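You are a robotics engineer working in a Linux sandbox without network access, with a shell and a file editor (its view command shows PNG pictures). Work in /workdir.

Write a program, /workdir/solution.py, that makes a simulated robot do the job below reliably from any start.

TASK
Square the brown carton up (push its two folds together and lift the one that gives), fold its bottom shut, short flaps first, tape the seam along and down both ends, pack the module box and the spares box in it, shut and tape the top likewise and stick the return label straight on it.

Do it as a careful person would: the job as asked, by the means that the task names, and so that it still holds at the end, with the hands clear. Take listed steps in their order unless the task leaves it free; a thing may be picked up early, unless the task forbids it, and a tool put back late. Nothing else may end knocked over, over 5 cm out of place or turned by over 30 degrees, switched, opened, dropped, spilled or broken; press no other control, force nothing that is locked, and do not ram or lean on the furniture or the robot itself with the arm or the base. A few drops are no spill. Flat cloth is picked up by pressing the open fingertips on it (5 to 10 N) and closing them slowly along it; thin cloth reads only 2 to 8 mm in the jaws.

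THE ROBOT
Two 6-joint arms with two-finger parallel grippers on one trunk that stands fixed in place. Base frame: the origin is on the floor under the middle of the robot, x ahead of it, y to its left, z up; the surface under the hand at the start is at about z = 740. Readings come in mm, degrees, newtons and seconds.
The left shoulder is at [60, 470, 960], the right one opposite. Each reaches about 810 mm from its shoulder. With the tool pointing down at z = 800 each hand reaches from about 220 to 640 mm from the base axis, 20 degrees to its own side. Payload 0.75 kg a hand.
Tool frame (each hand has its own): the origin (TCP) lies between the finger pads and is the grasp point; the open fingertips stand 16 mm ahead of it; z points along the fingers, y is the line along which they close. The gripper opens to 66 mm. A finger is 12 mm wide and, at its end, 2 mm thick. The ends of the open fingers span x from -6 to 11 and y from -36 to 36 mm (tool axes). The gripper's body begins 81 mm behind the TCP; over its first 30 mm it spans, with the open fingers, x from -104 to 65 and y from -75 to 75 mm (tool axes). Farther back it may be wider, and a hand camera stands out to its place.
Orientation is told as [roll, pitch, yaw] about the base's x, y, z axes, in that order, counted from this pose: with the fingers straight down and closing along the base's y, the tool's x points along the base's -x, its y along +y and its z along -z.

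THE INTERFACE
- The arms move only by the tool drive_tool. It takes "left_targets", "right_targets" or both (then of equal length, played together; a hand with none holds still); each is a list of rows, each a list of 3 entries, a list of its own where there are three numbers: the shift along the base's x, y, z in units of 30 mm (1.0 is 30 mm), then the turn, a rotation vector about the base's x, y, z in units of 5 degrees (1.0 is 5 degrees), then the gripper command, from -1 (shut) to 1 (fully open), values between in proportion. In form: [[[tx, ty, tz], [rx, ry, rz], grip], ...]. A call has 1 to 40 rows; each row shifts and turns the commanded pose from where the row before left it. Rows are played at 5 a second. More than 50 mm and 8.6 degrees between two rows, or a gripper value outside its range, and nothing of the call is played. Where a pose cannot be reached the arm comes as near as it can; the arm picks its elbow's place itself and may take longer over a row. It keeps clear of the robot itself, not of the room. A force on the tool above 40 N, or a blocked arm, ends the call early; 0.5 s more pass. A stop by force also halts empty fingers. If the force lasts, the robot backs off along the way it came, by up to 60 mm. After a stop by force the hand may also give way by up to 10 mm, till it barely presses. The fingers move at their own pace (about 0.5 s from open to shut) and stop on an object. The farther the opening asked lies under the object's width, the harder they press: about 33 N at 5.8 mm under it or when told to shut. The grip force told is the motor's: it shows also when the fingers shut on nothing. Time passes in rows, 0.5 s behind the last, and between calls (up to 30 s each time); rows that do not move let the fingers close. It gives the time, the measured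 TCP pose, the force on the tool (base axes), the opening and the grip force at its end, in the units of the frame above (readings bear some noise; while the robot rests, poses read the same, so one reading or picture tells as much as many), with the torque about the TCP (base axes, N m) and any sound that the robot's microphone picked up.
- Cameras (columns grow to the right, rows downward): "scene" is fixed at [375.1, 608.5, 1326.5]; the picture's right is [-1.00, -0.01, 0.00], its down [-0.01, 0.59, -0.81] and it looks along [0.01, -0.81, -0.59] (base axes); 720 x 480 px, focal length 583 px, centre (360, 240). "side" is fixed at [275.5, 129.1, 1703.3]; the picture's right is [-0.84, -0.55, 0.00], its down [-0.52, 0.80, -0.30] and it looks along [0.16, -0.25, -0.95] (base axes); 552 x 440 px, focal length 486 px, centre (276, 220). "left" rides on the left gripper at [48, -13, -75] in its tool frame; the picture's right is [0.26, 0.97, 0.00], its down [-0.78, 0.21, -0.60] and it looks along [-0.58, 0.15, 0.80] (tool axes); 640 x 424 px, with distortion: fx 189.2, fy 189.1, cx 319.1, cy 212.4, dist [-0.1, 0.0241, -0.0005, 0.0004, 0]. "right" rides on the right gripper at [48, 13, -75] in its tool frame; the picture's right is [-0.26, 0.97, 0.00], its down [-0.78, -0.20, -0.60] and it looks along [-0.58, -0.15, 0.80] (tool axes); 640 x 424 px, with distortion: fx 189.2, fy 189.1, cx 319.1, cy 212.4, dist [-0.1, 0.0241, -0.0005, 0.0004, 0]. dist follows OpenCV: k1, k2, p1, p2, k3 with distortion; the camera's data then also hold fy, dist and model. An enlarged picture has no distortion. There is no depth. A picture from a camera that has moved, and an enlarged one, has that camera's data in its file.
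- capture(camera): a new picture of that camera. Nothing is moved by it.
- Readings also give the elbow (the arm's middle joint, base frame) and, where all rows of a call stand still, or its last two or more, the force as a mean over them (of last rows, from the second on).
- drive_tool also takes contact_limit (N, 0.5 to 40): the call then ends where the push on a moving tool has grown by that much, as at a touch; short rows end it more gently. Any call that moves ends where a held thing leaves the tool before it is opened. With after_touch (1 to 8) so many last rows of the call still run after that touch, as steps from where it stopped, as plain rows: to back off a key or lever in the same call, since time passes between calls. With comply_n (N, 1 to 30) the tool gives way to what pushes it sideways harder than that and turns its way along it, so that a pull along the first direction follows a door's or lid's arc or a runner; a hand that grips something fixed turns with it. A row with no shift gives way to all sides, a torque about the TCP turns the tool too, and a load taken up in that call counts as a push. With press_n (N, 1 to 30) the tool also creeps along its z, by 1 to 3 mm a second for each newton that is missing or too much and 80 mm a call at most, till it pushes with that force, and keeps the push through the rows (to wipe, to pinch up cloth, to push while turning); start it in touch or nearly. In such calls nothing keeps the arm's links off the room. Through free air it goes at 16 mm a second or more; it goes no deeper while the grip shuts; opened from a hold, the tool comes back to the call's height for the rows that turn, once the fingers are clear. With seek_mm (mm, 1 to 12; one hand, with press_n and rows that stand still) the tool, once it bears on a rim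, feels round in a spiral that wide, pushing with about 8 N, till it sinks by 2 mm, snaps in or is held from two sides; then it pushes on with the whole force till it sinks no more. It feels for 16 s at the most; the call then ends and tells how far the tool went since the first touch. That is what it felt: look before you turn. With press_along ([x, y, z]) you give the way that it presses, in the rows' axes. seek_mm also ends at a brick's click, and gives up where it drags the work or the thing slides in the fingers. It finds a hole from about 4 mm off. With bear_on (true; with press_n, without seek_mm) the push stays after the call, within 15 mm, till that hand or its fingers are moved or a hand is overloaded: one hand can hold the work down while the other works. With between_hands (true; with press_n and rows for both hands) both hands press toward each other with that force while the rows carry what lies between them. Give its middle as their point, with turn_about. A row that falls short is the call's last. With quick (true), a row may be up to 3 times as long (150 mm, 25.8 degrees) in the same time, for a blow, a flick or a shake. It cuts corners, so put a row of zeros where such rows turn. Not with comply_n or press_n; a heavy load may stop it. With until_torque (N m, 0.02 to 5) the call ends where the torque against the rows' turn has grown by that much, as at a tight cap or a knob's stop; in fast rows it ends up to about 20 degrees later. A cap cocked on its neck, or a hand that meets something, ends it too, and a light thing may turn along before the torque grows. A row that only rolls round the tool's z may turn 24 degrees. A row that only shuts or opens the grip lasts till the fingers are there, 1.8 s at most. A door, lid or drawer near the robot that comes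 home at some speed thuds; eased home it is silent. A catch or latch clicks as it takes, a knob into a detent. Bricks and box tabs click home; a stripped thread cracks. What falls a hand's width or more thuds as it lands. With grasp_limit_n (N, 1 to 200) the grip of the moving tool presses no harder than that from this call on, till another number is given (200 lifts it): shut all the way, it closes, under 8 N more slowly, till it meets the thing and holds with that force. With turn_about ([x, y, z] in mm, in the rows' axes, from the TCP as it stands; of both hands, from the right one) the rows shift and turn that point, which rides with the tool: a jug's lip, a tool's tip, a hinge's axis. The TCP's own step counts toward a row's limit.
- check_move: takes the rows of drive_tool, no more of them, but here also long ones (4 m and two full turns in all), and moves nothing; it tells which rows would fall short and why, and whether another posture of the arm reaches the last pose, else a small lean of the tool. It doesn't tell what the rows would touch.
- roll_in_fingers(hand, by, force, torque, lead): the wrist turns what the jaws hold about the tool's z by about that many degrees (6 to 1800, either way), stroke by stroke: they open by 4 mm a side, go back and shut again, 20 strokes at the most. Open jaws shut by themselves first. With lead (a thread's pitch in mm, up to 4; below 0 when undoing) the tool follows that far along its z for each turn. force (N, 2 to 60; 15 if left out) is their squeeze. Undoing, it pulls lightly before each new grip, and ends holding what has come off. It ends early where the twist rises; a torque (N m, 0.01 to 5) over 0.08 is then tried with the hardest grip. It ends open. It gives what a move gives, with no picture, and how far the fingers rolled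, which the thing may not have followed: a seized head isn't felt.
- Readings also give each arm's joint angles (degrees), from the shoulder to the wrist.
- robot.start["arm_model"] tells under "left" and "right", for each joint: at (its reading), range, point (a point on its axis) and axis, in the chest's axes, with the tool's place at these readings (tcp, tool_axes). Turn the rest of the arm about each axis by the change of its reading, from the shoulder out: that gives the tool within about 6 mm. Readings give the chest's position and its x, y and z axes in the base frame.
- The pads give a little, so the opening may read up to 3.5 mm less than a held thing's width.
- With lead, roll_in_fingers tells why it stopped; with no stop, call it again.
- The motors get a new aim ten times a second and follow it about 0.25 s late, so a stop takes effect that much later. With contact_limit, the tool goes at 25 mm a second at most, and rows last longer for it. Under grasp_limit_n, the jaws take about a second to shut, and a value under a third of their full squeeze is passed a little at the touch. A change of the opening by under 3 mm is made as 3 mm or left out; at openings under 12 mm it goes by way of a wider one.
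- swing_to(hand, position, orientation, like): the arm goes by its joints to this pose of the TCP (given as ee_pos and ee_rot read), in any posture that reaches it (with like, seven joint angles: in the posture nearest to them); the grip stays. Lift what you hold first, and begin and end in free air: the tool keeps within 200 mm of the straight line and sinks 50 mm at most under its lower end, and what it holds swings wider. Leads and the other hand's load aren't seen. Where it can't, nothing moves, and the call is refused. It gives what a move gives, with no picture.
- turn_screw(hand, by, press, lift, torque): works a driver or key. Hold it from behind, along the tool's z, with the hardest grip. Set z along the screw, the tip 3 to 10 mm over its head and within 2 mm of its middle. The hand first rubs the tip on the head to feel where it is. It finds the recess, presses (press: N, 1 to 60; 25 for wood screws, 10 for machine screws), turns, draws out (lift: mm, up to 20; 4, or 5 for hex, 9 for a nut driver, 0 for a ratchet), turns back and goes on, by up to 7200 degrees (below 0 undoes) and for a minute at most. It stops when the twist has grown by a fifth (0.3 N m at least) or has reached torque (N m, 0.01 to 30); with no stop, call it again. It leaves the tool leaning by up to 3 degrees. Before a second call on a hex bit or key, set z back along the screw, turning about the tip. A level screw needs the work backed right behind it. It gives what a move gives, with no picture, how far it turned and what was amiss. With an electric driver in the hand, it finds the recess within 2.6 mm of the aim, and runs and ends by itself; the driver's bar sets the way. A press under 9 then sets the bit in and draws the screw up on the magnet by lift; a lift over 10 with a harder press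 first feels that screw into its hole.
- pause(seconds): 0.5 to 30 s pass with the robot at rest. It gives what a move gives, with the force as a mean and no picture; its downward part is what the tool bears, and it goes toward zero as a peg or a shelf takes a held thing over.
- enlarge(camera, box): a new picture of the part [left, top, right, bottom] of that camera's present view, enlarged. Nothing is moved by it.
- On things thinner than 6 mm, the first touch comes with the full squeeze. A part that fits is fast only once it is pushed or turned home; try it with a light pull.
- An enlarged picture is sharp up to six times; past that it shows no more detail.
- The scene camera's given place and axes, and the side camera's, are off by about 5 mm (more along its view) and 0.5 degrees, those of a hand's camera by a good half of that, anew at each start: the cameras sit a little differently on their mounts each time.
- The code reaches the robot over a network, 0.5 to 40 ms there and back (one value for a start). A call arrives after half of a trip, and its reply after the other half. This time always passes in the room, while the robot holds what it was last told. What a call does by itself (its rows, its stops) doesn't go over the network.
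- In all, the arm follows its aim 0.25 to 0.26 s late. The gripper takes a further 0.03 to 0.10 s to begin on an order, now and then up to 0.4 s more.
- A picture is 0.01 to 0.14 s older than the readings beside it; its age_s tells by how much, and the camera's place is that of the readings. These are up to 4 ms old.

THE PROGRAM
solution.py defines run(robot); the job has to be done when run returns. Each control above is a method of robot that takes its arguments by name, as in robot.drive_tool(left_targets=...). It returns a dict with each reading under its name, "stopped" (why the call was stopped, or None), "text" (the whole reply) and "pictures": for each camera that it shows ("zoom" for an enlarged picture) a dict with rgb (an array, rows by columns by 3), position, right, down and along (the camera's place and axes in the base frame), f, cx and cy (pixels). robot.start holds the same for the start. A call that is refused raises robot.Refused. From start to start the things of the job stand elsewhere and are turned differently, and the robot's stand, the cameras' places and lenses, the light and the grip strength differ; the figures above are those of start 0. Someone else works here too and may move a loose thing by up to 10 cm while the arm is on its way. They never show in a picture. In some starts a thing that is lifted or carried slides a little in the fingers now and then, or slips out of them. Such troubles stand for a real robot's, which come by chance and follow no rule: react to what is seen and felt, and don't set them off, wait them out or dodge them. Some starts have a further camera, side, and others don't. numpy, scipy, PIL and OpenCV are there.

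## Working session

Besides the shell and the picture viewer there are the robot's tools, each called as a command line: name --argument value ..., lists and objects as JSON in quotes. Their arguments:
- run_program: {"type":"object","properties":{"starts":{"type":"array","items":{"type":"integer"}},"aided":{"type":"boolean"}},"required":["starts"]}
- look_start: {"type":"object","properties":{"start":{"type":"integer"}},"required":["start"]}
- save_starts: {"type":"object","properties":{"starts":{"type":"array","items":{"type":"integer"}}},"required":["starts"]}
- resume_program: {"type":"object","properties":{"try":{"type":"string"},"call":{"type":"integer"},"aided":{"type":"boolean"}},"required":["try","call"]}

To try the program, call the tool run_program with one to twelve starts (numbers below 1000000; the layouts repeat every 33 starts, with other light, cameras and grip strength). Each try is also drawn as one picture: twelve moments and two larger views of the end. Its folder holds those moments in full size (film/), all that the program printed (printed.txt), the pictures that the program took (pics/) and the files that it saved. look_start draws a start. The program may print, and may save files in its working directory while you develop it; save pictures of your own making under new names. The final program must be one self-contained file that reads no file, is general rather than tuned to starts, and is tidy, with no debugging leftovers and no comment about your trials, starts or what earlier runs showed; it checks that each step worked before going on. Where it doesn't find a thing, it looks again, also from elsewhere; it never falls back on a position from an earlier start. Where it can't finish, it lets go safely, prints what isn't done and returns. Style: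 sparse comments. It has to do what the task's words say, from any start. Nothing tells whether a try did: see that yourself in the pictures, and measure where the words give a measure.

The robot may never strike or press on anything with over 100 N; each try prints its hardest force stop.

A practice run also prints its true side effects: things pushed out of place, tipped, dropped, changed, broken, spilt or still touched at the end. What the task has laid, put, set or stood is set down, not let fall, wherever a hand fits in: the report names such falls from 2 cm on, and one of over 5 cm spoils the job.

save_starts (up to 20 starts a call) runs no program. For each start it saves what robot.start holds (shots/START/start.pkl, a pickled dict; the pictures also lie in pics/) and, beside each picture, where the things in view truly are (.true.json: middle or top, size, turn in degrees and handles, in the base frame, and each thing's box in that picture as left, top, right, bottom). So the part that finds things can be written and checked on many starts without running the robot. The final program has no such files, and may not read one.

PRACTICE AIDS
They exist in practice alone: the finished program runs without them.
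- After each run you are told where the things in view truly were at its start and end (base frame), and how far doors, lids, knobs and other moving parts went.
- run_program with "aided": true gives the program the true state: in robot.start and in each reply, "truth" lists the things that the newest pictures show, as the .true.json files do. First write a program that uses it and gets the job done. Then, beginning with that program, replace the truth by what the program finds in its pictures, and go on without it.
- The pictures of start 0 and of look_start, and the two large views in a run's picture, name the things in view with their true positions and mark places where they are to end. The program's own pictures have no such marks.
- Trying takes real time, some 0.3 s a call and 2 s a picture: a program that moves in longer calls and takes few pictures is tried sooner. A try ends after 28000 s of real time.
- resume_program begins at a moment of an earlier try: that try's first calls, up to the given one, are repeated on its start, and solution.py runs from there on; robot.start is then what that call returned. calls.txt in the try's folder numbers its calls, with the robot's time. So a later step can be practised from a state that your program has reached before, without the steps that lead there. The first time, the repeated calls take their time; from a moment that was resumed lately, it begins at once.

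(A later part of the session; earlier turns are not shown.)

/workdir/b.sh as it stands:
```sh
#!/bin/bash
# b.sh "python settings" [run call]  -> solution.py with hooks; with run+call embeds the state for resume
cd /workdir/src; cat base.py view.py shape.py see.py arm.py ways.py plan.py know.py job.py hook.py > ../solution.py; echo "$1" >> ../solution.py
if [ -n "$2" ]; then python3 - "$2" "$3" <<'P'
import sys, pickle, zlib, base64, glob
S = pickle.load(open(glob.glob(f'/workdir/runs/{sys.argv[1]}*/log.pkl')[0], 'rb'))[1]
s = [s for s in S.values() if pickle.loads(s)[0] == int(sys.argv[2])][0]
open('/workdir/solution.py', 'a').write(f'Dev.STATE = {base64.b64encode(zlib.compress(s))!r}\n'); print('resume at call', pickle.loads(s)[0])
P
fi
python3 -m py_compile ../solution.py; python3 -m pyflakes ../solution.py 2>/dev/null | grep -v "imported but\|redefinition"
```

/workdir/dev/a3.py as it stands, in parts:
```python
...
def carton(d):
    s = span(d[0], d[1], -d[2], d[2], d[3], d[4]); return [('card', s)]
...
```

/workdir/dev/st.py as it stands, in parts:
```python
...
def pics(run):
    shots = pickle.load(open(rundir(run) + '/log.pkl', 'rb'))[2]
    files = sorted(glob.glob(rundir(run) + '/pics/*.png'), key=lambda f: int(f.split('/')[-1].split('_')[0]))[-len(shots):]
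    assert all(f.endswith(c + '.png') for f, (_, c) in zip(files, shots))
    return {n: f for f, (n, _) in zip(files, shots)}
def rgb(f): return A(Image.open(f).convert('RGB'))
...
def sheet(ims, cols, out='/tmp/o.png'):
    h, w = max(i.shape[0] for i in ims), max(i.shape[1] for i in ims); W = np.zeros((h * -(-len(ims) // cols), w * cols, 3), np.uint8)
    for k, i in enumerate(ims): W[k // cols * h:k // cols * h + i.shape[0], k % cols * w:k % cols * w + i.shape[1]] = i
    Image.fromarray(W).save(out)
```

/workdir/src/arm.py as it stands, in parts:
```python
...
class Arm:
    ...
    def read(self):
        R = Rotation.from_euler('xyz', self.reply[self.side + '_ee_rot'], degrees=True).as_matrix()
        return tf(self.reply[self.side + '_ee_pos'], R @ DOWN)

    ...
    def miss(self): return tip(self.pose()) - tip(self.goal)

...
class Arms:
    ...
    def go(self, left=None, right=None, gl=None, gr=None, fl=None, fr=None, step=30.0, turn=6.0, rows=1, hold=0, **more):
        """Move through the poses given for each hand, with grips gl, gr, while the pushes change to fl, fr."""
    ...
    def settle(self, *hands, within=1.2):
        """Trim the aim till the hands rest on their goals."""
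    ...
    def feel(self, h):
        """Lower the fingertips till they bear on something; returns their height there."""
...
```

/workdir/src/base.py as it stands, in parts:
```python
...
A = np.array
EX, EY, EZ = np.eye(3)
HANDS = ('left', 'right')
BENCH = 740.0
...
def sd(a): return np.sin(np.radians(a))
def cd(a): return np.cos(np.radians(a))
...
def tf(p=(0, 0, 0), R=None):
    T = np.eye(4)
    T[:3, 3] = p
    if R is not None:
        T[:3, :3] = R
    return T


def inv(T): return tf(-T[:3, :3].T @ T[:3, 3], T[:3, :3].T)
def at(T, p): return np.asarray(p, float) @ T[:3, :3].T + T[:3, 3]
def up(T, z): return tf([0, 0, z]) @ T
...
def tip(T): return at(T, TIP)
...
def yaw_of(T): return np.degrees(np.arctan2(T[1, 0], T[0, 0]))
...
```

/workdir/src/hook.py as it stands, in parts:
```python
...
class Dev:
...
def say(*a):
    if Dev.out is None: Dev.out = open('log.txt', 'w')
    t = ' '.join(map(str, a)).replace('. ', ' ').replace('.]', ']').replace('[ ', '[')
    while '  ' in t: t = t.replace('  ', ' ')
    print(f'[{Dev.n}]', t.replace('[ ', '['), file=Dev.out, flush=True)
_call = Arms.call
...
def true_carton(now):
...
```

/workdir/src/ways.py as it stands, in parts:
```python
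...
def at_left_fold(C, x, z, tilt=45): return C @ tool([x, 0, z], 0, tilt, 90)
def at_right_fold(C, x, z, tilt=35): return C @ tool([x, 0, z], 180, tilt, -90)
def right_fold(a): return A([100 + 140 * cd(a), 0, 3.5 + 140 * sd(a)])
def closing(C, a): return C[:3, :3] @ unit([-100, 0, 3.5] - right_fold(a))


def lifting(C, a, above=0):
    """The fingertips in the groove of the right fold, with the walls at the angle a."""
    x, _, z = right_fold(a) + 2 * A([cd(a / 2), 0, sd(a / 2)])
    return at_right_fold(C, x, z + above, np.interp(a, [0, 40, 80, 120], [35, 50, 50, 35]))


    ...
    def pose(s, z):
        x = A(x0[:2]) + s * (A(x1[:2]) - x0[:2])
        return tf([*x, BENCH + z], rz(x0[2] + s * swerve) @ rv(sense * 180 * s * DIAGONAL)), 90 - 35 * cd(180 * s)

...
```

```bash
cd /workdir; W=190 ./L 097_start1 105 200
```

```text
[105]  true [403 -27 814] yaw-65 rise0 a85
[106] lift_f:1504 l [313 164 931] e[0 0 2] 1d F[0 0 -6]
[107]  true [403 -27 814] yaw-65 rise0 a84
[108] lift_f:1505 r [420 -61 874] e[-1 1 4] 1d F[-7 -5 7]
[109]  true [389 3 808] yaw-65 rise0 a112
[110] lift_f:1506 r [412 -1 844] e[20 -1 41] 4d F[-13 -20 31]
[111]  true [385 39 793] yaw-66 rise0 a135
[112] lift_f:1507 r [477 -181 869] e[-1 -2 4] 1d F[-13 -3 2]
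[113]  true [411 -29 814] yaw-65 rise0 a86
[114] lift_f:1508 r [489 -208 956] e[-1 -1 0] 1d F[1 1 -6]
[115]  true [411 -29 813] yaw-65 rise0 a86
[116] review:1314 l [333 72 1009] e[-1 -1 -2] 1d F[-5 8 -4] | r [328 -128 1011] e[0 0 0] F[7 8 2]
[119] SEE carton lying [406 -22 -65 86 0 0 0 0] m0.80 s151 err [-3 3 0 0 0 0 0 0] z740 a86 up1.00
[119] SEE carton flat [403 -25 -65] m0.15 s5 LOST err [-6 0 1] z740 a86 up1.00
[119] SEE carton lying [403 -25 -65 20 0 0 0 0] m0.17 s8 LOST err [-6 0 1 -66 0 0 0 0] z740 a86 up1.00
[119] SEE carton lying [403 -25 -65 50 0 0 0 0] m0.25 s17 LOST err [-6 0 1 -36 0 0 0 0] z740 a86 up1.00
[119] SEE carton lying [406 -22 -65 86 0 0 0 0] m0.80 s151 err [-3 3 0 0 0 0 0 0] z740 a86 up1.00
[119] SEE carton inverted [403 -25 -65 85 0 0 0 0] m0.15 s6 LOST err [-8 4 1 -9 0 0 0 0] z814 up0.000
[119] STEP 2 standing it on end
[120] stand:1514 r [328 -129 1012] e[-1 0 0] F[3 5 -1] o
[121] stand:1515 l [334 76 1008] e[-2 0 -3] 1d F[6 -8 0] | r [289 -86 969] e[-1 1 0] F[0 1 4] o
[124] SEE carton lying [406 -23 -65 86 0 0 0 0] m0.83 s139 err [-3 2 0 0 0 0 0 0] z740 a86 up1.00
[125] stand:1515 r [288 -87 968] e[-1 1 -1] F[1 4 2] o
[126] stand:1516 r [295 -83 906] e[-1 1 0] F[0 2 4] o
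[127] stand:1517 r [297 -85 905] e[1 0 -1] F[1 1 3] o
[130] SEE carton lying [406 -23 -64 87 0 0 0 0] m0.77 s117 err [-3 2 1 0 0 0 0 0] z740 a86 up1.00
[131] stand:1519 r [400 -35 904] e[-1 0 -1] F[-4 -7 5] o
[132] pinch:1676 r [400 -35 904] e[0 0 -1] F[-3 -6 4] w2.5
[133] stand:1522 r [485 -135 908] e[0 -3 1] 1d F[-16 -11 -4] w2.5
[134] stand:1524 r [485 -134 894] e[0 -3 2] 1d F[4 3 6] w2.5
[135] stand:1525 r [484 -134 893] e[0 -2 1] 1d F[8 6 2] w23.5
[136] stand:1526 r [484 -135 997] e[0 -4 0] F[-17 -12 -7] w23.5
[137] stand:1528 r [332 -257 1059] e[0 -2 1] F[6 4 5] w23.5
[138] stand:1528 l [367 -69 1058] e[-1 0 0] F[-9 15 -7]
[141] SEE carton inverted [424 -175 -47 85 2 2 0 2] m0.87 s205 err [-2 2 0 0 2 2 0 2] z859 up-1.000
[141] STEP 3 shutting and taping its bottom
[141] MARK fold_short_flaps
[142] fold_s:1544 l [367 -69 1058] e[-1 0 0] F[-7 13 -5] | r [331 -257 1059] e[-1 -2 1] F[2 2 0] o
[143] fold_s:1545 l [313 -112 1027] e[-1 0 1] F[4 -14 4] | r [479 -241 1007] e[0 -3 0] F[-13 -6 -5] o
[146] SEE carton inverted [425 -173 -47 85 -1 1 4 5] m0.75 s146 err [-2 3 1 0 -1 1 3 5] z859 up-1.000
[147] fold_s:1545 l [313 -111 1027] e[-1 -1 1] F[3 -9 0] | r [481 -239 1007] e[2 -3 0] F[-13 -7 -5] o
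[148] fold_s:1545 l [314 -111 958] e[0 -1 2] F[0 -2 4] | r [481 -239 958] e[1 -3 1] F[2 1 5] o
[149] fold_s:1548 l [323 -121 960] e[-1 -1 1] F[-6 15 -3] | r [473 -230 956] e[1 -1 -3] F[15 10 2] o
[150] fold_s:1549 l [333 -133 961] e[-1 -2 3] 1d F[-8 19 -2] | r [461 -218 956] e[-1 0 -2] F[18 6 1] o
[151] fold_s:1550 l [355 -149 892] e[3 2 -6] 1d F[8 -18 2] | r [431 -185 892] e[-2 1 -1] F[2 2 8] o
[152] fold_s:1552 r [424 -178 886] e[1 -3 -2] F[3 2 6] o
[153] fold_s:1553 l [323 -122 1001] e[-1 -1 -3] F[7 -19 2] | r [423 -179 882] e[0 -4 -6] 1d F[-2 -2 5] o
[156] SEE carton inverted [417 -171 -45 90 -1 105 5 100] m0.80 s139 err [-2 3 0 0 -1 -5 4 0] z859 up-1.000
[157] fold_s:1558 l [378 -41 1002] e[1 0 -3] F[6 -14 0]
[158] fold_s:1559 l [379 -41 1002] e[2 0 -3] F[6 -14 0] w35.9
[159] fold_s:1560 l [411 -68 954] e[1 0 1] F[-6 12 0] w35.9
[160] pinch:1676 l [411 -68 954] e[2 0 1] F[-3 7 3] w2.5
[161] fold_s:1562 l [390 -90 941] e[2 0 4] 2d F[0 -2 10] w2.9
[162] fold_s:1563 r [424 -176 995] e[1 -1 -3] F[2 1 -6] o
[163] fold_l:1570 r [424 -176 998] e[1 -1 0] 1d F[0 -1 -5]
[164] fold_l:1571 r [352 -253 1013] e[0 -1 0] 1d F[10 4 3]
[167] SEE carton inverted [420 -169 -44 88 -2 85 48 80] m0.87 s140 err [-2 2 1 0 -2 -3 -1 -4] z861 up-1.000
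[168] fold_l:1574 r [355 -253 963] e[1 -1 1] F[1 1 4]
[169] fold_l:1575 r [368 -238 964] e[-1 -1 -1] F[-9 -4 -2]
[170] fold_l:1577 l [391 -91 936] e[3 0 -1] 1d F[3 2 9] w2.7 | r [388 -226 964] e[5 -3 -1] 1d F[-12 -10 0]
[171] fold_l:1579 l [419 -64 947] e[18 13 -1] 3d F[7 -11 0] w3.6 | r [406 -210 903] e[0 -11 -9] 2d F[2 -4 13]
[172] fold_l:1581 l [400 -77 944] e[-1 1 -5] 1d F[4 -15 -2] o
[173] fold_l:1584 l [412 -104 968] e[16 11 2] 2d F[-7 21 -3] o
[174] fold_l:1585 l [403 -114 912] e[22 17 -1] 3d F[7 -5 24] o
[175] fold_l:1586 r [406 -201 1009] e[1 -2 -3] 1d F[-1 1 -6]
[176] fold_l:1588 r [324 -251 1046] e[0 -1 0] F[7 4 3]
[179] SEE carton inverted [454 -146 -32 88 90 90 90 90] m0.84 s139 err [0 3 0 0 81 0 0 0] z859 up-1.000
[180] seal:1635 r [324 -251 1046] e[-1 -1 0] 1d F[2 2 0] w49.8
[181] grasp:1363 r [472 -429 845] e[6 49 35] 17d F[1 0 3] w49.8
[182] grasp:1363 r [464 -478 807] e[-2 0 -4] 1d F[-3 2 5] w49.8
[185] SEE tape gun [496 -463 0] m0.83 s138 err [-1 3 0] z769 t0
[186] grasp:1363 r [464 -480 807] e[0 0 -4] 1d F[7 -2 -5] w49.8
[187] grasp:1364 r [464 -477 781] e[1 2 -1] F[-7 1 2] w49.8
[188] grasp:1365 r [464 -479 782] e[0 0 0] F[7 0 -9] w49.8
[191] SEE tape gun [496 -463 0] m0.82 s144 err [-1 3 0] z769 t0
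[192] grasp:1367 r [463 -480 754] e[0 -1 0] F[-5 1 7] w49.8
[193] grasp:1370 r [464 -482 754] e[1 -2 0] F[-6 -1 6] w21.8
[194] grasp:1376 r [468 -479 812] e[3 0 1] 1d F[9 0 -14] w21.6
[194] MARK tape
[195] HELD tape gun [0.5 0.1 7.4] [0.1 -1.6 0.2] err centre [3 3 -1] handle [2 3 -15]
[195] TROUBLE the right arm cannot get there seal:1637 g:1939 tape:1601 enter:842
[198] MARK let_go
[199] let_go:1792 l [375 -96 947] e[0 1 -4] 1d F[7 -17 -1] o
[200] let_go:1792 r [433 -481 846] e[4 1 2] 1d F[9 0 -15] w21.6
```

```bash
cd /workdir; W=150 ./L 097_start0 150 193 | grep -v "LOST"; echo; W=150 ./L 097_start2 100 114; W=150 ./L 097_start2 176 189 | grep -v LOST
```

```text
[152] SEE carton flat [361 -172 -100] m0.89 s114 err [5 -2 0] z740 a2 up1.00
[153] push_f:1481 l [379 -64 747] e[0 0 2] F[-6 7 5] | r [320 -423 744] e[2 -1 -1] F[-5 0 5]
[154] push_f:1482 l [379 -64 746] e[0 0 3] F[-8 9 6]
[155] push_f:1482 l [380 -65 745] e[0 -1 3] F[-6 8 5]
[156] push_f:1482 l [379 -64 743] e[0 0 3] F[-8 8 6]
[157] push_f:1482 l [379 -64 741] e[0 0 2] F[-8 8 6]
[158] push_f:1482 l [379 -65 741] e[0 -1 3] F[-7 9 7]
[159] push_f:1482 l [380 -65 741] e[1 -1 5] 1d F[-7 8 7]
[160] push_f:1483 l [380 -65 741] e[1 -1 0] 1d F[9 -12 -1]
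[161] push_f:1487 r [320 -423 743] e[3 -1 -1] F[-2 0 5]
[162] push_f:1487 r [320 -423 741] e[2 -1 -1] F[-4 1 5]
[163] push_f:1487 r [320 -423 740] e[2 -1 0] F[-6 2 9]
[164] push_f:1487 r [320 -423 740] e[2 -1 1] F[-7 -2 16]
[165] push_f:1488 r [321 -414 746] e[2 -2 1] 1d F[2 -1 1]
[166] push_f:1489 r [317 -412 743] e[-2 0 -2] 1d F[0 1 2]
[167] push_f:1489 r [317 -411 746] e[-2 1 0] F[1 0 -8]
[168] push_f:1489 r [319 -413 746] e[0 0 1] F[0 1 -4]
[169] push_f:1490 r [323 -406 746] e[2 -3 0] 1d F[4 -2 -5]
[170] push_f:1491 l [379 -63 741] e[0 1 0] 1d F[1 3 4] | r [321 -400 747] e[0 3 1] F[1 -6 -1]
[171] push_f:1492 r [323 -399 766] e[2 1 2] F[3 -6 -9]
[172] push_f:1493 l [380 -61 741] e[1 3 0] 1d F[-2 14 6] | r [321 -395 769] e[-1 5 5] 1d F[-1 -13 -4]
[173] push_f:1494 l [375 -65 741] e[-4 -1 0] 1d F[1 2 4] | r [321 -397 796] e[0 4 2] 1d F[-2 0 -7]
[174] lift_f:1501 l [386 -57 741] e[7 7 1] 1d F[-2 5 2] | r [334 -344 868] e[3 -3 1] F[-1 -5 -5]
[175]  true [360 -201 806] yaw-100 rise5 a45
[176] lift_f:1502 r [344 -273 886] e[1 -1 2] F[-1 -4 -4]
[177]  true [367 -166 815] yaw-100 rise0 a83
[178] lift_f:1503 r [346 -276 883] e[2 -4 0] 1d F[-2 -2 4]
[179]  true [367 -168 814] yaw-99 rise0 a82
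[180] lift_f:1504 l [398 34 929] e[1 -1 -1] 1d F[1 -1 -5] heard: thud
[181]  true [363 -84 783] yaw-95 rise-1 a33
[182] lift_f:1505 r [352 -215 866] e[-1 -2 -4] 1d F[-7 -4 2]
[183]  true [363 -83 782] yaw-96 rise0 a33
[184] lift_f:1506 r [365 -147 800] e[0 -1 -3] F[-5 -5 4]
[185]  true [364 -75 770] yaw-95 rise0 a22
[186] lift_f:1507 r [333 -342 867] e[2 -1 1] F[1 2 3]
[187]  true [364 -76 769] yaw-95 rise0 a21
[188] lift_f:1508 r [329 -372 958] e[2 -2 2] 1d F[0 1 -6]
[189]  true [364 -76 770] yaw-95 rise0 a21
[190] review:1314 l [306 -65 1009] e[-1 -1 -2] F[0 -2 -5] | r [269 -267 1012] e[-1 -2 1] F[4 4 3]
[193] SEE carton lying [375 -10 -95 22 0 0 0 0] m0.94 s175 err [5 1 0 0 0 0 0 0] z740 a21 up1.00
[193] TROUBLE the walls do not stand square square_up:1472

[100] push_f:1478 l [422 -62 768] e[1 0 0] F[-10 11 5] | r [324 -416 756] e[-2 0 -1] F[-5 0 4]
[101] push_f:1479 l [421 -63 767] e[0 0 -1] F[4 -3 1] | r [327 -417 759] e[1 -1 1] F[-2 0 -7]
[102] push_f:1479 l [419 -62 765] e[-2 0 -3] 1d F[11 -11 -7] | r [326 -416 757] e[0 0 0] F[-6 2 3]
[103] push_f:1479 l [419 -63 767] e[-2 0 -1] F[0 -1 -6]
[106] SEE carton flat [392 -168 -105] m0.90 s138 err [-7 -4 1] z740 a2 up1.00
[107] push_f:1481 l [419 -64 750] e[-1 0 5] 1d F[-11 11 5] | r [326 -414 744] e[0 0 -1] F[-4 0 5]
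[108] push_f:1482 l [420 -64 748] e[-1 -1 5] 1d F[-11 11 5]
[109] push_f:1482 l [420 -64 747] e[-1 0 5] 1d F[-11 11 5]
[110] push_f:1482 l [420 -65 745] e[0 -1 5] 1d F[-11 9 5]
[111] push_f:1482 l [420 -64 743] e[0 -1 4] 1d F[-10 10 6]
[112] push_f:1482 l [421 -64 742] e[0 -1 5] 1d F[-10 10 7]
[113] push_f:1482 l [420 -65 742] e[0 -1 6] 1d F[-12 11 5]
[114] push_f:1482 l [421 -65 741] e[0 -1 6] 1d F[-12 11 6]
[114] TROUBLE the left hand feels nothing under it square_up:1468 g:1939 push_folds:1482 feel:894
[176] push_f:1493 l [404 -55 740] e[5 2 0] F[2 10 5] | r [339 -387 768] e[-3 7 4] 2d F[-2 -14 -2]
[177] push_f:1494 l [400 -57 740] e[1 0 0] F[3 0 3] | r [338 -388 795] e[-4 8 0] 1d F[2 -2 -7]
[178] lift_f:1501 l [408 -52 741] e[9 6 0] 1d F[10 -4 0] | r [353 -335 867] e[1 -1 0] F[0 -5 -5]
[179]  true [385 -191 806] yaw-100 rise4 a47
[180] lift_f:1502 r [363 -265 884] e[0 1 0] F[-1 -3 0]
[181]  true [392 -157 814] yaw-100 rise0 a84
[182] lift_f:1503 r [364 -267 883] e[0 -2 -1] 1d F[-1 -2 5]
[183]  true [392 -158 814] yaw-100 rise0 a83
[184] lift_f:1504 l [417 41 928] e[1 -1 -1] 1d F[0 -1 -6]
[185]  true [391 -157 813] yaw-100 rise0 a83
[186] lift_f:1505 r [376 -201 875] e[2 6 4] 1d F[-4 0 10]
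[187]  true [398 -124 809] yaw-100 rise0 a111
[188] lift_f:1506 r [399 -140 844] e[14 -1 40] 4d F[0 1 0] stopped: stopped in row 17 (right hand): the force on the tool passed its limit at 40 N 
[189]  true [411 -87 793] yaw-100 rise0 a135
[189] TROUBLE stopped in row 17 (right hand): the force on the tool passed its limit at 40 N 
```

```bash
cd /workdir; W=170 ./L 097_start3 84 96 | grep -v "LOST"; echo; W=150 ./L 097_start3 125 172 | grep -v LOST;  W=150 ./L 097_start3 205 224 | grep -v LOST
```

```text
[84] drag:1434 l [270 291 955] e[0 0 1] F[2 -3 -3] | r [313 97 955] e[-1 1 1] F[-3 -8 -1]
[85] drag:1435 r [416 -314 822] e[-1 1 -1] F[9 3 -4]
[86] drag:1435 l [357 -102 822] e[-1 0 0] F[-6 13 2]
[89] SEE carton flat [383 -145 -79] m0.86 s125 err [-1 -2 1] z740 a2 up1.00
[90] drag:1435 l [354 -105 821] e[0 0 -1] F[-7 14 2] | r [416 -315 822] e[-1 1 -1] F[5 1 -4]
[91] drag:1436 l [354 -104 766] e[-1 0 0] F[1 -3 3] | r [417 -316 766] e[0 0 -1] F[2 0 4]
[92] drag:1437 l [352 -104 754] e[-2 1 2] 1d F[-8 13 9] | r [418 -316 753] e[1 0 0] 1d F[-2 -2 13]
[93] drag:1438 l [352 -105 754] e[-2 -1 2] F[-4 6 10] | r [418 -316 754] e[1 0 1] F[1 0 15]
[94] drag:1440 l [352 -105 754] e[-2 0 0] 1d F[3 -5 5] | r [418 -316 754] e[1 0 0] F[2 0 9]
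[95] drag:1441 l [281 -58 754] e[14 -3 0] 1d F[7 -10 4] | r [336 -275 754] e[11 -8 1] F[9 0 4] left hand out of reach, approached as far as the arm can: row 11 (row 11: t
[95] TROUBLE an arm fell short of its goal square_up:1461 make_room:1456 drag:1441 go:795 check:816

[125] SEE carton flat [296 -93 -80] m0.87 s114 err [0 -2 1] z740 a2 up1.00
[126] square:1465 l [278 27 828] e[2 2 -2] 1d F[2 -1 2] | r [342 -353 827] e[2 -2 -1] F[-6 1 2]
[126] MARK push_folds
[127] push_f:1478 l [278 17 767] e[0 2 -1] 1d F[-3 7 5] | r [337 -345 756] e[-3 0 -2] 1d F[-3 -1 5]
[128] push_f:1479 l [278 15 767] e[0 -1 -1] F[-5 6 4] | r [340 -345 757] e[1 1 0] 1d F[3 -1 -6]
[129] push_f:1479 l [277 15 768] e[-1 -1 0] F[0 1 -8] | r [342 -345 757] e[3 0 0] 1d F[-2 0 -6]
[130] push_f:1479 l [278 15 768] e[0 0 0] F[5 -8 -8] | r [337 -345 757] e[-3 1 0] F[7 0 -8]
[133] SEE carton flat [296 -92 -81] m0.88 s106 err [-1 -1 1] z740 a2 up1.00
[134] push_f:1481 l [279 16 746] e[1 1 1] 1d F[-3 5 6] | r [336 -343 745] e[-3 0 0] 1d F[-5 -1 6]
[135] push_f:1482 l [280 15 745] e[2 0 2] 1d F[-3 5 6]
[136] push_f:1482 l [280 15 743] e[2 0 1] 1d F[-4 6 5]
[137] push_f:1482 l [280 14 742] e[2 0 1] 1d F[-4 6 6]
[138] push_f:1482 l [280 14 742] e[2 -1 3] 1d F[-2 6 8]
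[139] push_f:1483 l [280 14 742] e[2 -1 0] 1d F[3 -6 0]
[140] push_f:1487 r [337 -343 743] e[-2 1 0] 1d F[-4 0 5]
[141] push_f:1487 r [339 -343 743] e[0 0 1] 1d F[-1 -1 4]
[142] push_f:1487 r [339 -343 741] e[0 1 0] 1d F[-3 -1 5]
[143] push_f:1487 r [338 -343 740] e[0 1 1] F[-8 -2 10]
[144] push_f:1488 r [334 -333 746] e[-4 1 0] 1d F[1 0 -1]
[145] push_f:1489 r [339 -333 746] e[1 1 0] F[-5 0 5]
[146] push_f:1489 r [336 -333 745] e[-1 0 -1] 1d F[2 0 4]
[147] push_f:1489 r [336 -334 745] e[-1 0 -1] F[0 1 1]
[148] push_f:1490 r [336 -326 745] e[0 -1 0] 1d F[3 0 -1]
[149] push_f:1491 l [281 16 742] e[3 1 1] 1d F[2 -1 2] | r [333 -322 746] e[-3 3 0] 1d F[1 -4 0]
[150] push_f:1492 r [335 -320 766] e[0 1 2] 1d F[6 -4 -8]
[151] push_f:1493 l [282 17 742] e[4 2 1] 1d F[0 10 5] | r [334 -320 768] e[-2 2 4] 1d F[9 -14 -7]
[152] push_f:1494 l [277 15 742] e[-1 0 1] F[1 1 3] | r [333 -315 798] e[-3 8 4] 1d F[3 -1 -7]
[153] lift_f:1501 l [277 15 742] e[-1 0 1] F[-2 2 -1] | r [323 -260 868] e[-2 2 1] F[2 -1 -6]
[154]  true [306 -154 746] yaw-81 rise0 a2
[155] lift_f:1502 r [311 -191 885] e[-3 2 1] F[1 0 -6]
[156]  true [306 -154 746] yaw-81 rise0 a2
[157] lift_f:1503 r [313 -196 881] e[-1 -3 -2] 2d F[-1 -1 1]
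[158]  true [306 -154 746] yaw-81 rise0 a2
[159] lift_f:1504 l [266 117 930] e[5 2 0] 1d F[-1 -1 -7]
[160]  true [306 -154 746] yaw-81 rise0 a2
[161] lift_f:1505 r [302 -137 867] e[-2 -3 -4] 1d F[-6 -5 2]
[162]  true [306 -154 746] yaw-81 rise0 a2
[163] lift_f:1506 r [293 -66 802] e[1 1 -1] F[-4 -5 5]
[164]  true [306 -154 746] yaw-81 rise0 a2
[165] lift_f:1507 r [325 -263 865] e[0 -1 -1] F[2 1 2]
[166]  true [306 -154 746] yaw-81 rise0 a2
[167] lift_f:1508 r [330 -295 957] e[0 -3 0] 1d F[0 1 -6]
[168]  true [306 -154 746] yaw-81 rise0 a2
[169] review:1314 l [249 15 1010] e[0 -2 -1] F[-1 5 1] | r [229 -203 1012] e[-1 1 1] F[1 0 -3]
[172] SEE carton flat [294 -87 -80] m0.91 s103 err [-1 -2 1] z740 a2 up1.00
[172] SEE carton lying [294 -85 -80 1 0 0 0 0] m0.95 s116 err [-1 0 1 -1 0 0 0 0] z740 a2 up1.00
[172] TROUBLE the walls do not stand square square_up:1472
[205] push_f:1487 r [341 -336 740] e[1 0 1] F[-6 -1 9]
[206] push_f:1487 r [341 -336 740] e[2 0 2] 1d F[-6 -2 15]
[207] push_f:1488 r [338 -326 745] e[0 0 0] F[5 -1 -4]
[208] push_f:1490 r [335 -319 745] e[-1 -1 0] F[7 0 -6]
[209] push_f:1491 l [274 22 742] e[-1 2 1] 1d F[2 -2 1] | r [333 -314 746] e[-4 3 1] 1d F[2 -3 -6]
[210] push_f:1492 r [335 -312 765] e[-1 2 1] 1d F[6 -5 -8]
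[211] push_f:1493 l [275 24 742] e[0 3 1] F[-3 16 5] | r [332 -310 768] e[-4 5 5] 2d F[6 -18 -6]
[212] push_f:1494 l [274 22 742] e[-1 2 1] F[0 3 3] | r [334 -309 796] e[-2 8 2] 1d F[1 -2 -7]
[213] lift_f:1501 l [276 24 742] e[1 4 0] F[0 4 2] | r [343 -274 869] e[18 -18 3] 4d F[7 -14 -2]
[214]  true [310 -124 807] yaw-77 rise10 a30 lb3
[215] lift_f:1502 r [312 -186 885] e[-1 1 2] F[2 -4 -5]
[216]  true [314 -74 815] yaw-72 rise0 a87 lb5
[217] lift_f:1503 r [314 -188 883] e[2 -2 0] 1d F[0 -2 5]
[218]  true [315 -75 814] yaw-72 rise0 a86
[219] lift_f:1504 l [253 122 929] e[-3 2 -1] 1d F[-2 -1 -6]
[220]  true [315 -76 813] yaw-72 rise0 a86
[221] lift_f:1505 r [300 -125 874] e[-1 3 3] F[-3 -2 9]
[222]  true [313 -45 808] yaw-75 rise0 a113 lb4
[223] lift_f:1506 r [306 -56 844] e[17 4 41] 4d F[2 5 -1] stopped: stopped in row 18 (right hand): the force on the tool passed its limit at 40 N 
[224]  true [322 -2 793] yaw-80 rise0 a135
[224] TROUBLE stopped in row 18 (right hand): the force on the tool passed its limit at 40 N 
```

```bash
cd /workdir; grep "STEP\|MARK" runs/097_start0/log.txt | head -4; grep "MARK push" runs/097_start[123]/log.txt | head -12
cat > dev/exp1.py <<'E'
def probe(job, tag=''):
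    Dev.n += 1; Dev.shots.append((Dev.n, 'scene')); B, a, _ = true_carton({t['name']: t for t in _call(job, 'capture', camera='scene')['truth']})
    W = B @ tf([-70 * cd(a), 0, -3.5 - 70 * sd(a)])
    r, l = at(inv(W), tip(job.right.pose())) - right_fold(a), at(inv(W), tip(job.left.pose())) - [-100, 0, 3.5]
    say('P', tag, f'a{a:.1f} rise{np.degrees(np.arcsin(B[2, 0])):.1f} yaw{yaw_of(B):.0f} zl{at(W, [-100, 0, 0])[2] - BENCH:.1f} tipR', r.round(1), 'tipL', l.round(1),
        'eR', (job.right.miss() @ W[:3, :3]).round(), 'eL', (job.left.miss() @ W[:3, :3]).round(), 'F', (A(Dev.reply['right_contact_force']) @ W[:3, :3]).round(), (A(Dev.reply['left_contact_force']) @ W[:3, :3]).round())
def exp(self):
    C = self.carton.pose(); ex = C[:3, 0]; a = 0
    self.go(left=at_left_fold(C, -110, 28), right=tf(14 * ex + 14 * EZ) @ lifting(C, a))
    self.settle(*HANDS)
    self.go(left=at_left_fold(C, -109, 5), right=at_right_fold(C, 254, 5), step=4, hold=1)
    L = up(C, self.feel('left') - BENCH - 1.5)
    self.go(left=at_left_fold(L, -109, 1), fl=-8 * EZ)
    R = up(C, self.feel('right') - BENCH - 1.5); probe(self, 'felt')
    self.go(right=[at_right_fold(R, 249, 8), at_right_fold(R, 244, 7)], step=4, hold=1)
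    self.settle('right', within=0.8); probe(self, 'set')
    self.go(right=at_right_fold(R, 235, 7), step=4, hold=1); probe(self, 'in')
    self.go(fl=4 * ex - 8 * EZ, fr=-6 * ex, rows=5, hold=1); probe(self, '6')
    self.go(fl=7 * ex - 8 * EZ, fr=-10 * ex, rows=3, hold=1); probe(self, '10')
    self.go(right=at_right_fold(R, 232, 25), step=4, hold=1); probe(self, 'up')
    for b in (15, 20):
        self.go(right=tf(-4 * ex) @ lifting(R, b, 4), fr=10 * closing(R, b), step=6, hold=1); probe(self, f'b{b}')
    for F in (14, 18, 22, 26):
        self.go(fl=0.7 * F * ex - 8 * EZ, fr=F * closing(R, 20), rows=3, hold=1); probe(self, f'F{F}')
    for b in (30, 40):
        self.go(right=lifting(R, b, 4), fr=12 * closing(R, b), fl=8 * ex - 8 * EZ, step=6, hold=1); probe(self, f'b{b}')
Dev.instead = exp; Dev.tries = 1; Dev.last = 1
E
./b.sh "$(cat dev/exp1.py)" 097_start0 83
```

```text
[0] STEP 0 finding the things
[26] STEP 1 squaring the carton up
[82] MARK push_folds
[133] MARK let_go
runs/097_start1/log.txt:[76] MARK push_folds
runs/097_start2/log.txt:[99] MARK push_folds
runs/097_start2/log.txt:[149] MARK push_folds
runs/097_start2/log.txt:[204] MARK push_folds
runs/097_start3/log.txt:[126] MARK push_folds
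runs/097_start3/log.txt:[187] MARK push_foldsTraceback (most recent call last):
  File "<stdin>", line 3, in <module>
IndexError: list index out of range
```

```bash
cd /workdir; ./b.sh "$(cat dev/exp1.py)" 097_start0 82
```

```text
resume at call 82
```

resume_program --try "097_start0" --call 82 --aided true

```text
start 0: the program ran to its end; ended at 195 s after 44 calls; force stops 0; side effects: rc carton is still touched; rc carton right is still touched; rc carton back is still touched; picture: runs/098_start0/film.png
truly, at the start (base frame, mm): brown carton middle [447.0, -181.0, 742.0], turned -125.0 degrees; module box middle [360.0, -5.0, 755.0], turned -3.0 degrees; brown carton inside top [413.0, -157.0, 813.0], turned -125.0 degrees; spares box middle [361.0, 160.0, 756.0], turned 100.0 degrees; return label middle [484.0, 142.0, 815.0], turned -106.0 degrees; label feeder middle [516.0, 133.0, 777.0], turned -106.0 degrees; brown carton back bottom flap middle [298.0, -247.0, 751.0], turned to 0.0 degrees (shut 90.0, open 0.0); brown carton left bottom flap middle [399.0, -110.0, 748.0], turned to 0.0 degrees (shut 90.0, open 0.0); brown carton front bottom flap middle [379.0, -133.0, 742.0], turned to 0.0 degrees (shut 90.0, open 0.0); brown carton back wall middle [366.0, -295.0, 751.0], turned to 178.0 degrees (shut 90.0, open 0.0); brown carton left wall middle [464.0, -156.0, 748.0], turned to 2.0 degrees (shut 90.0, open 0.0); brown carton back top flap middle [435.0, -344.0, 751.0], turned to 0.0 degrees (shut 90.0, open 0.0); brown carton left top flap middle [530.0, -203.0, 748.0], turned to 0.0 degrees (shut 90.0, open 0.0); brown carton front top flap middle [515.0, -229.0, 742.0], turned to 0.0 degrees (shut 90.0, open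 0.0); power socket middle [375.0, 310.0, 749.0], turned 3.0 degrees; guide pin middle [440.0, 310.0, 753.0], turned -87.0 degrees
truly, at the end (base frame, mm): brown carton middle [358.0, -165.0, 743.0], turned -103.0 degrees; module box middle [271.0, 257.0, 755.0], turned -91.0 degrees; brown carton inside top [317.0, -155.0, 815.0], turned -103.0 degrees; spares box middle [361.0, 160.0, 756.0], turned 100.0 degrees; return label middle [484.0, 142.0, 815.0], turned -106.0 degrees; brown carton left wall middle [369.0, -117.0, 792.0], turned to 40.9 degrees (shut 90.0, open 0.0); brown carton right wall middle [324.0, -315.0, 791.0], turned to 40.9 degrees (shut 90.0, open 0.0); brown carton left bottom flap middle [291.0, -100.0, 791.0], turned to 0.4 degrees (shut 90.0, open 0.0); brown carton left top flap middle [447.0, -135.0, 792.0], turned to 0.0 degrees (shut 90.0, open 0.0); brown carton back wall middle [335.0, -267.0, 839.0], turned to 139.1 degrees (shut 90.0, open 0.0); brown carton right top flap middle [402.0, -333.0, 791.0], turned to 0.0 degrees (shut 90.0, open 0.0); brown carton right bottom flap middle [246.0, -297.0, 791.0], turned to 0.0 degrees (shut 90.0, open 0.0); brown carton front bottom flap middle [277.0, -146.0, 743.0], turned to 0.0 degrees (shut 90.0, open 0.0); brown carton back top flap middle [416.0, -286.0, 839.0], turned to 0.0 degrees (shut 90.0, open 0.0); brown carton back bottom flap middle [253.0, -248.0, 839.0], turned to 0.0 degrees (shut 90.0, open 0.0); brown carton front top flap middle [440.0, -184.0, 743.0], turned to 0.0 degrees (shut 90.0, open 0.0)
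truly, parts that move: brown carton back bottom flap turns from 90 (shut) to 0 (open) degrees: 0 at the start, 0 to 0 on the way, 0 at the end; brown carton left bottom flap turns from 90 (shut) to 0 (open) degrees: 0 at the start, 0 to 0.6 on the way, 0.4 at the end; brown carton front bottom flap turns from 90 (shut) to 0 (open) degrees: 0 at the start, -0.1 to 0 on the way, 0 at the end; brown carton back wall turns from 90 (shut) to 0 (open) degrees: 178 at the start, 139.1 to 178 on the way, 139.1 at the end; brown carton left wall turns from 90 (shut) to 0 (open) degrees: 2 at the start, 2 to 40.9 on the way, 40.9 at the end; brown carton back top flap turns from 90 (shut) to 0 (open) degrees: 0 at the start, 0 to 0 on the way, 0 at the end; brown carton left top flap turns from 90 (shut) to 0 (open) degrees: 0 at the start, 0 to 0 on the way, 0 at the end; brown carton front top flap turns from 90 (shut) to 0 (open) degrees: 0 at the start, 0 to 0 on the way, 0 at the end
```

```bash
cd /workdir; grep " P \|TROUBLE\|CRASH" runs/098*/log.txt | sed 's/-0\b/0/g'
```

```text
[99] P felt a2.0 rise0.2 yaw-103 zl0.0 tipR [14.2 8.8 -9.7] tipL [-8.8 4.3 -2.6] eR [-1 0 1] eL [-1 2 0] F [4 -9 19] [6 8 2]
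[102] P set a2.0 rise0.2 yaw-103 zl0.0 tipR [4.7 8.2 -4.4] tipL [-9 4 -2.5] eR [0 -1 0] eL [-1 1 0] F [1 -4 -1] [5 6 2]
[104] P in a2.0 rise0.2 yaw-103 zl0.1 tipR [0.4 8.5 -3.8] tipL [-4.2 4.8 -2.6] eR [0 1 0] eL [-1 1 0] F [2 -3 3] [6 7 2]
[106] P 6 a2.0 rise0.2 yaw-102 zl0.1 tipR [0.3 5.8 -3.4] tipL [-1.9 5.6 -2.7] eR [-3 -1 1] eL [-1 1 0] F [4 -1 0] [-2 3 4]
[108] P 10 a2.0 rise0.2 yaw-102 zl0.1 tipR [0 6.2 -2.4] tipL [-1.9 6.7 -2.6] eR [-5 0 2] eL [-2 1 0] F [9 -2 2] [-7 -2 4]
[110] P up a2.0 rise2.9 yaw-102 zl0.5 tipR [0 5.5 0.6] tipL [-2 7 -2.9] eR [-2 -1 2] eL [-3 1 1] F [9 6 -9] [-8 -2 4]
[112] P b15 a2.7 rise6.0 yaw-103 zl0.0 tipR [0.2 5.7 0.8] tipL [-1.9 6.7 -2.1] eR [-6 -5 3] eL [-3 2 1] F [3 2 -6] [-7 -1 4]
[114] P b20 a2.7 rise8.1 yaw-103 zl0.4 tipR [0 5.4 -1.6] tipL [-1.7 7 -1.7] eR [-4 -4 2] eL [-3 2 1] F [5 3 -8] [-6 0 5]
[116] P F14 a5.5 rise7.0 yaw-103 zl0.2 tipR [0.2 5.2 -1.4] tipL [-1.9 7 -2.3] eR [-4 -4 3] eL [-3 2 1] F [10 4 -7] [-8 5 4]
[118] P F18 a23.6 rise0.1 yaw-103 zl0.0 tipR [0.1 5.1 -1.6] tipL [-2.2 5.8 -2.6] eR [-9 -7 4] eL [-1 -1 0] F [10 2 -3] [-13 -2 2]
[120] P F22 a24.2 rise0.1 yaw-103 zl0.2 tipR [0.4 5.2 -1.6] tipL [-1.9 6.1 -2.8] eR [-10 -7 6] eL [-1 -1 0] F [16 3 1] [-17 -1 4]
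[122] P F26 a24.9 rise0.0 yaw-103 zl0.5 tipR [0.1 5.4 -1.1] tipL [-2 5.8 -3.1] eR [-11 -7 7] eL [-1 -1 0] F [18 5 1] [-22 -6 5]
[124] P b30 a31.8 rise0.4 yaw-103 zl0.1 tipR [0 5.8 -1.1] tipL [-2.1 3.1 -2.6] eR [-9 -8 2] eL [3 -4 0] F [3 3 -7] [-5 1 3]
[126] P b40 a40.9 rise0.5 yaw-103 zl0.4 tipR [0.4 5.4 0.7] tipL [-1.8 2.1 -3.1] eR [-6 -7 1] eL [5 -6 0] F [5 3 -5] [-4 -1 3]
```

```bash
cd /workdir; W=150 ./L 097_start0 204 228 | grep -v "LOST"; python3 - <<'E'
exec(open('/workdir/dev/st.py').read())
P=pics('097_start1'); sheet([rgb(P[n])[:424,:640] for n in (167,179,177,178)],2)
E
```

```text
[204] square:1465 l [385 112 830] e[0 2 0] F[2 -1 3] | r [352 -263 880] e[0 -2 -1] F[1 0 3]
[207] SEE carton lying [375 -10 -95 22 0 0 0 0] m0.86 s123 err [6 1 0 0 0 0 0 0] z740 a21 up1.00
[208] square:1465 l [387 111 830] e[0 2 0] F[-7 4 3] | r [352 -262 879] e[0 -2 -2] F[6 0 0]
[208] MARK push_folds
[209] push_f:1478 l [384 101 768] e[-1 2 0] F[-6 6 4] | r [353 -257 808] e[0 -2 -2] F[2 -1 4]
[210] push_f:1479 l [386 99 768] e[1 0 0] F[-6 4 5] | r [353 -253 809] e[0 2 0] F[7 2 -6]
[211] push_f:1479 r [353 -255 809] e[0 0 0] F[4 3 -6]
[212] push_f:1479 l [386 99 768] e[0 -1 0] F[-3 2 1]
[215] SEE carton lying [375 -10 -95 22 0 0 0 0] m0.87 s110 err [6 1 0 0 0 0 0 0] z740 a21 up1.00
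[216] push_f:1481 l [393 90 767] e[7 -9 22] 2d F[-11 11 28]
[217] push_f:1482 l [393 89 767] e[8 -9 24] 3d F[-11 10 29]
[218] push_f:1483 l [387 98 767] e[1 0 0] 1d F[9 -7 1]
[219] push_f:1485 r [352 -239 796] e[-2 2 0] 1d F[-8 -8 6]
[220] lift_f:1501 l [385 99 767] e[0 1 0] 1d F[8 -4 -1] | r [358 -178 869] e[-2 3 1] F[0 0 -6]
[221]  true [364 -75 768] yaw-95 rise0 a20
[222] lift_f:1502 r [361 -108 885] e[-5 4 0] F[-6 -4 2]
[223]  true [364 -75 768] yaw-95 rise0 a20
[224] lift_f:1503 r [362 -113 875] e[-5 -2 -10] 2d F[-3 -1 3]
[225]  true [364 -75 768] yaw-95 rise0 a20
[226] lift_f:1504 l [397 200 958] e[2 1 2] F[1 -1 -5]
[227]  true [364 -75 768] yaw-95 rise0 a20
[228] lift_f:1505 r [367 -53 865] e[-5 -2 -7] 1d F[-7 -6 1]
```

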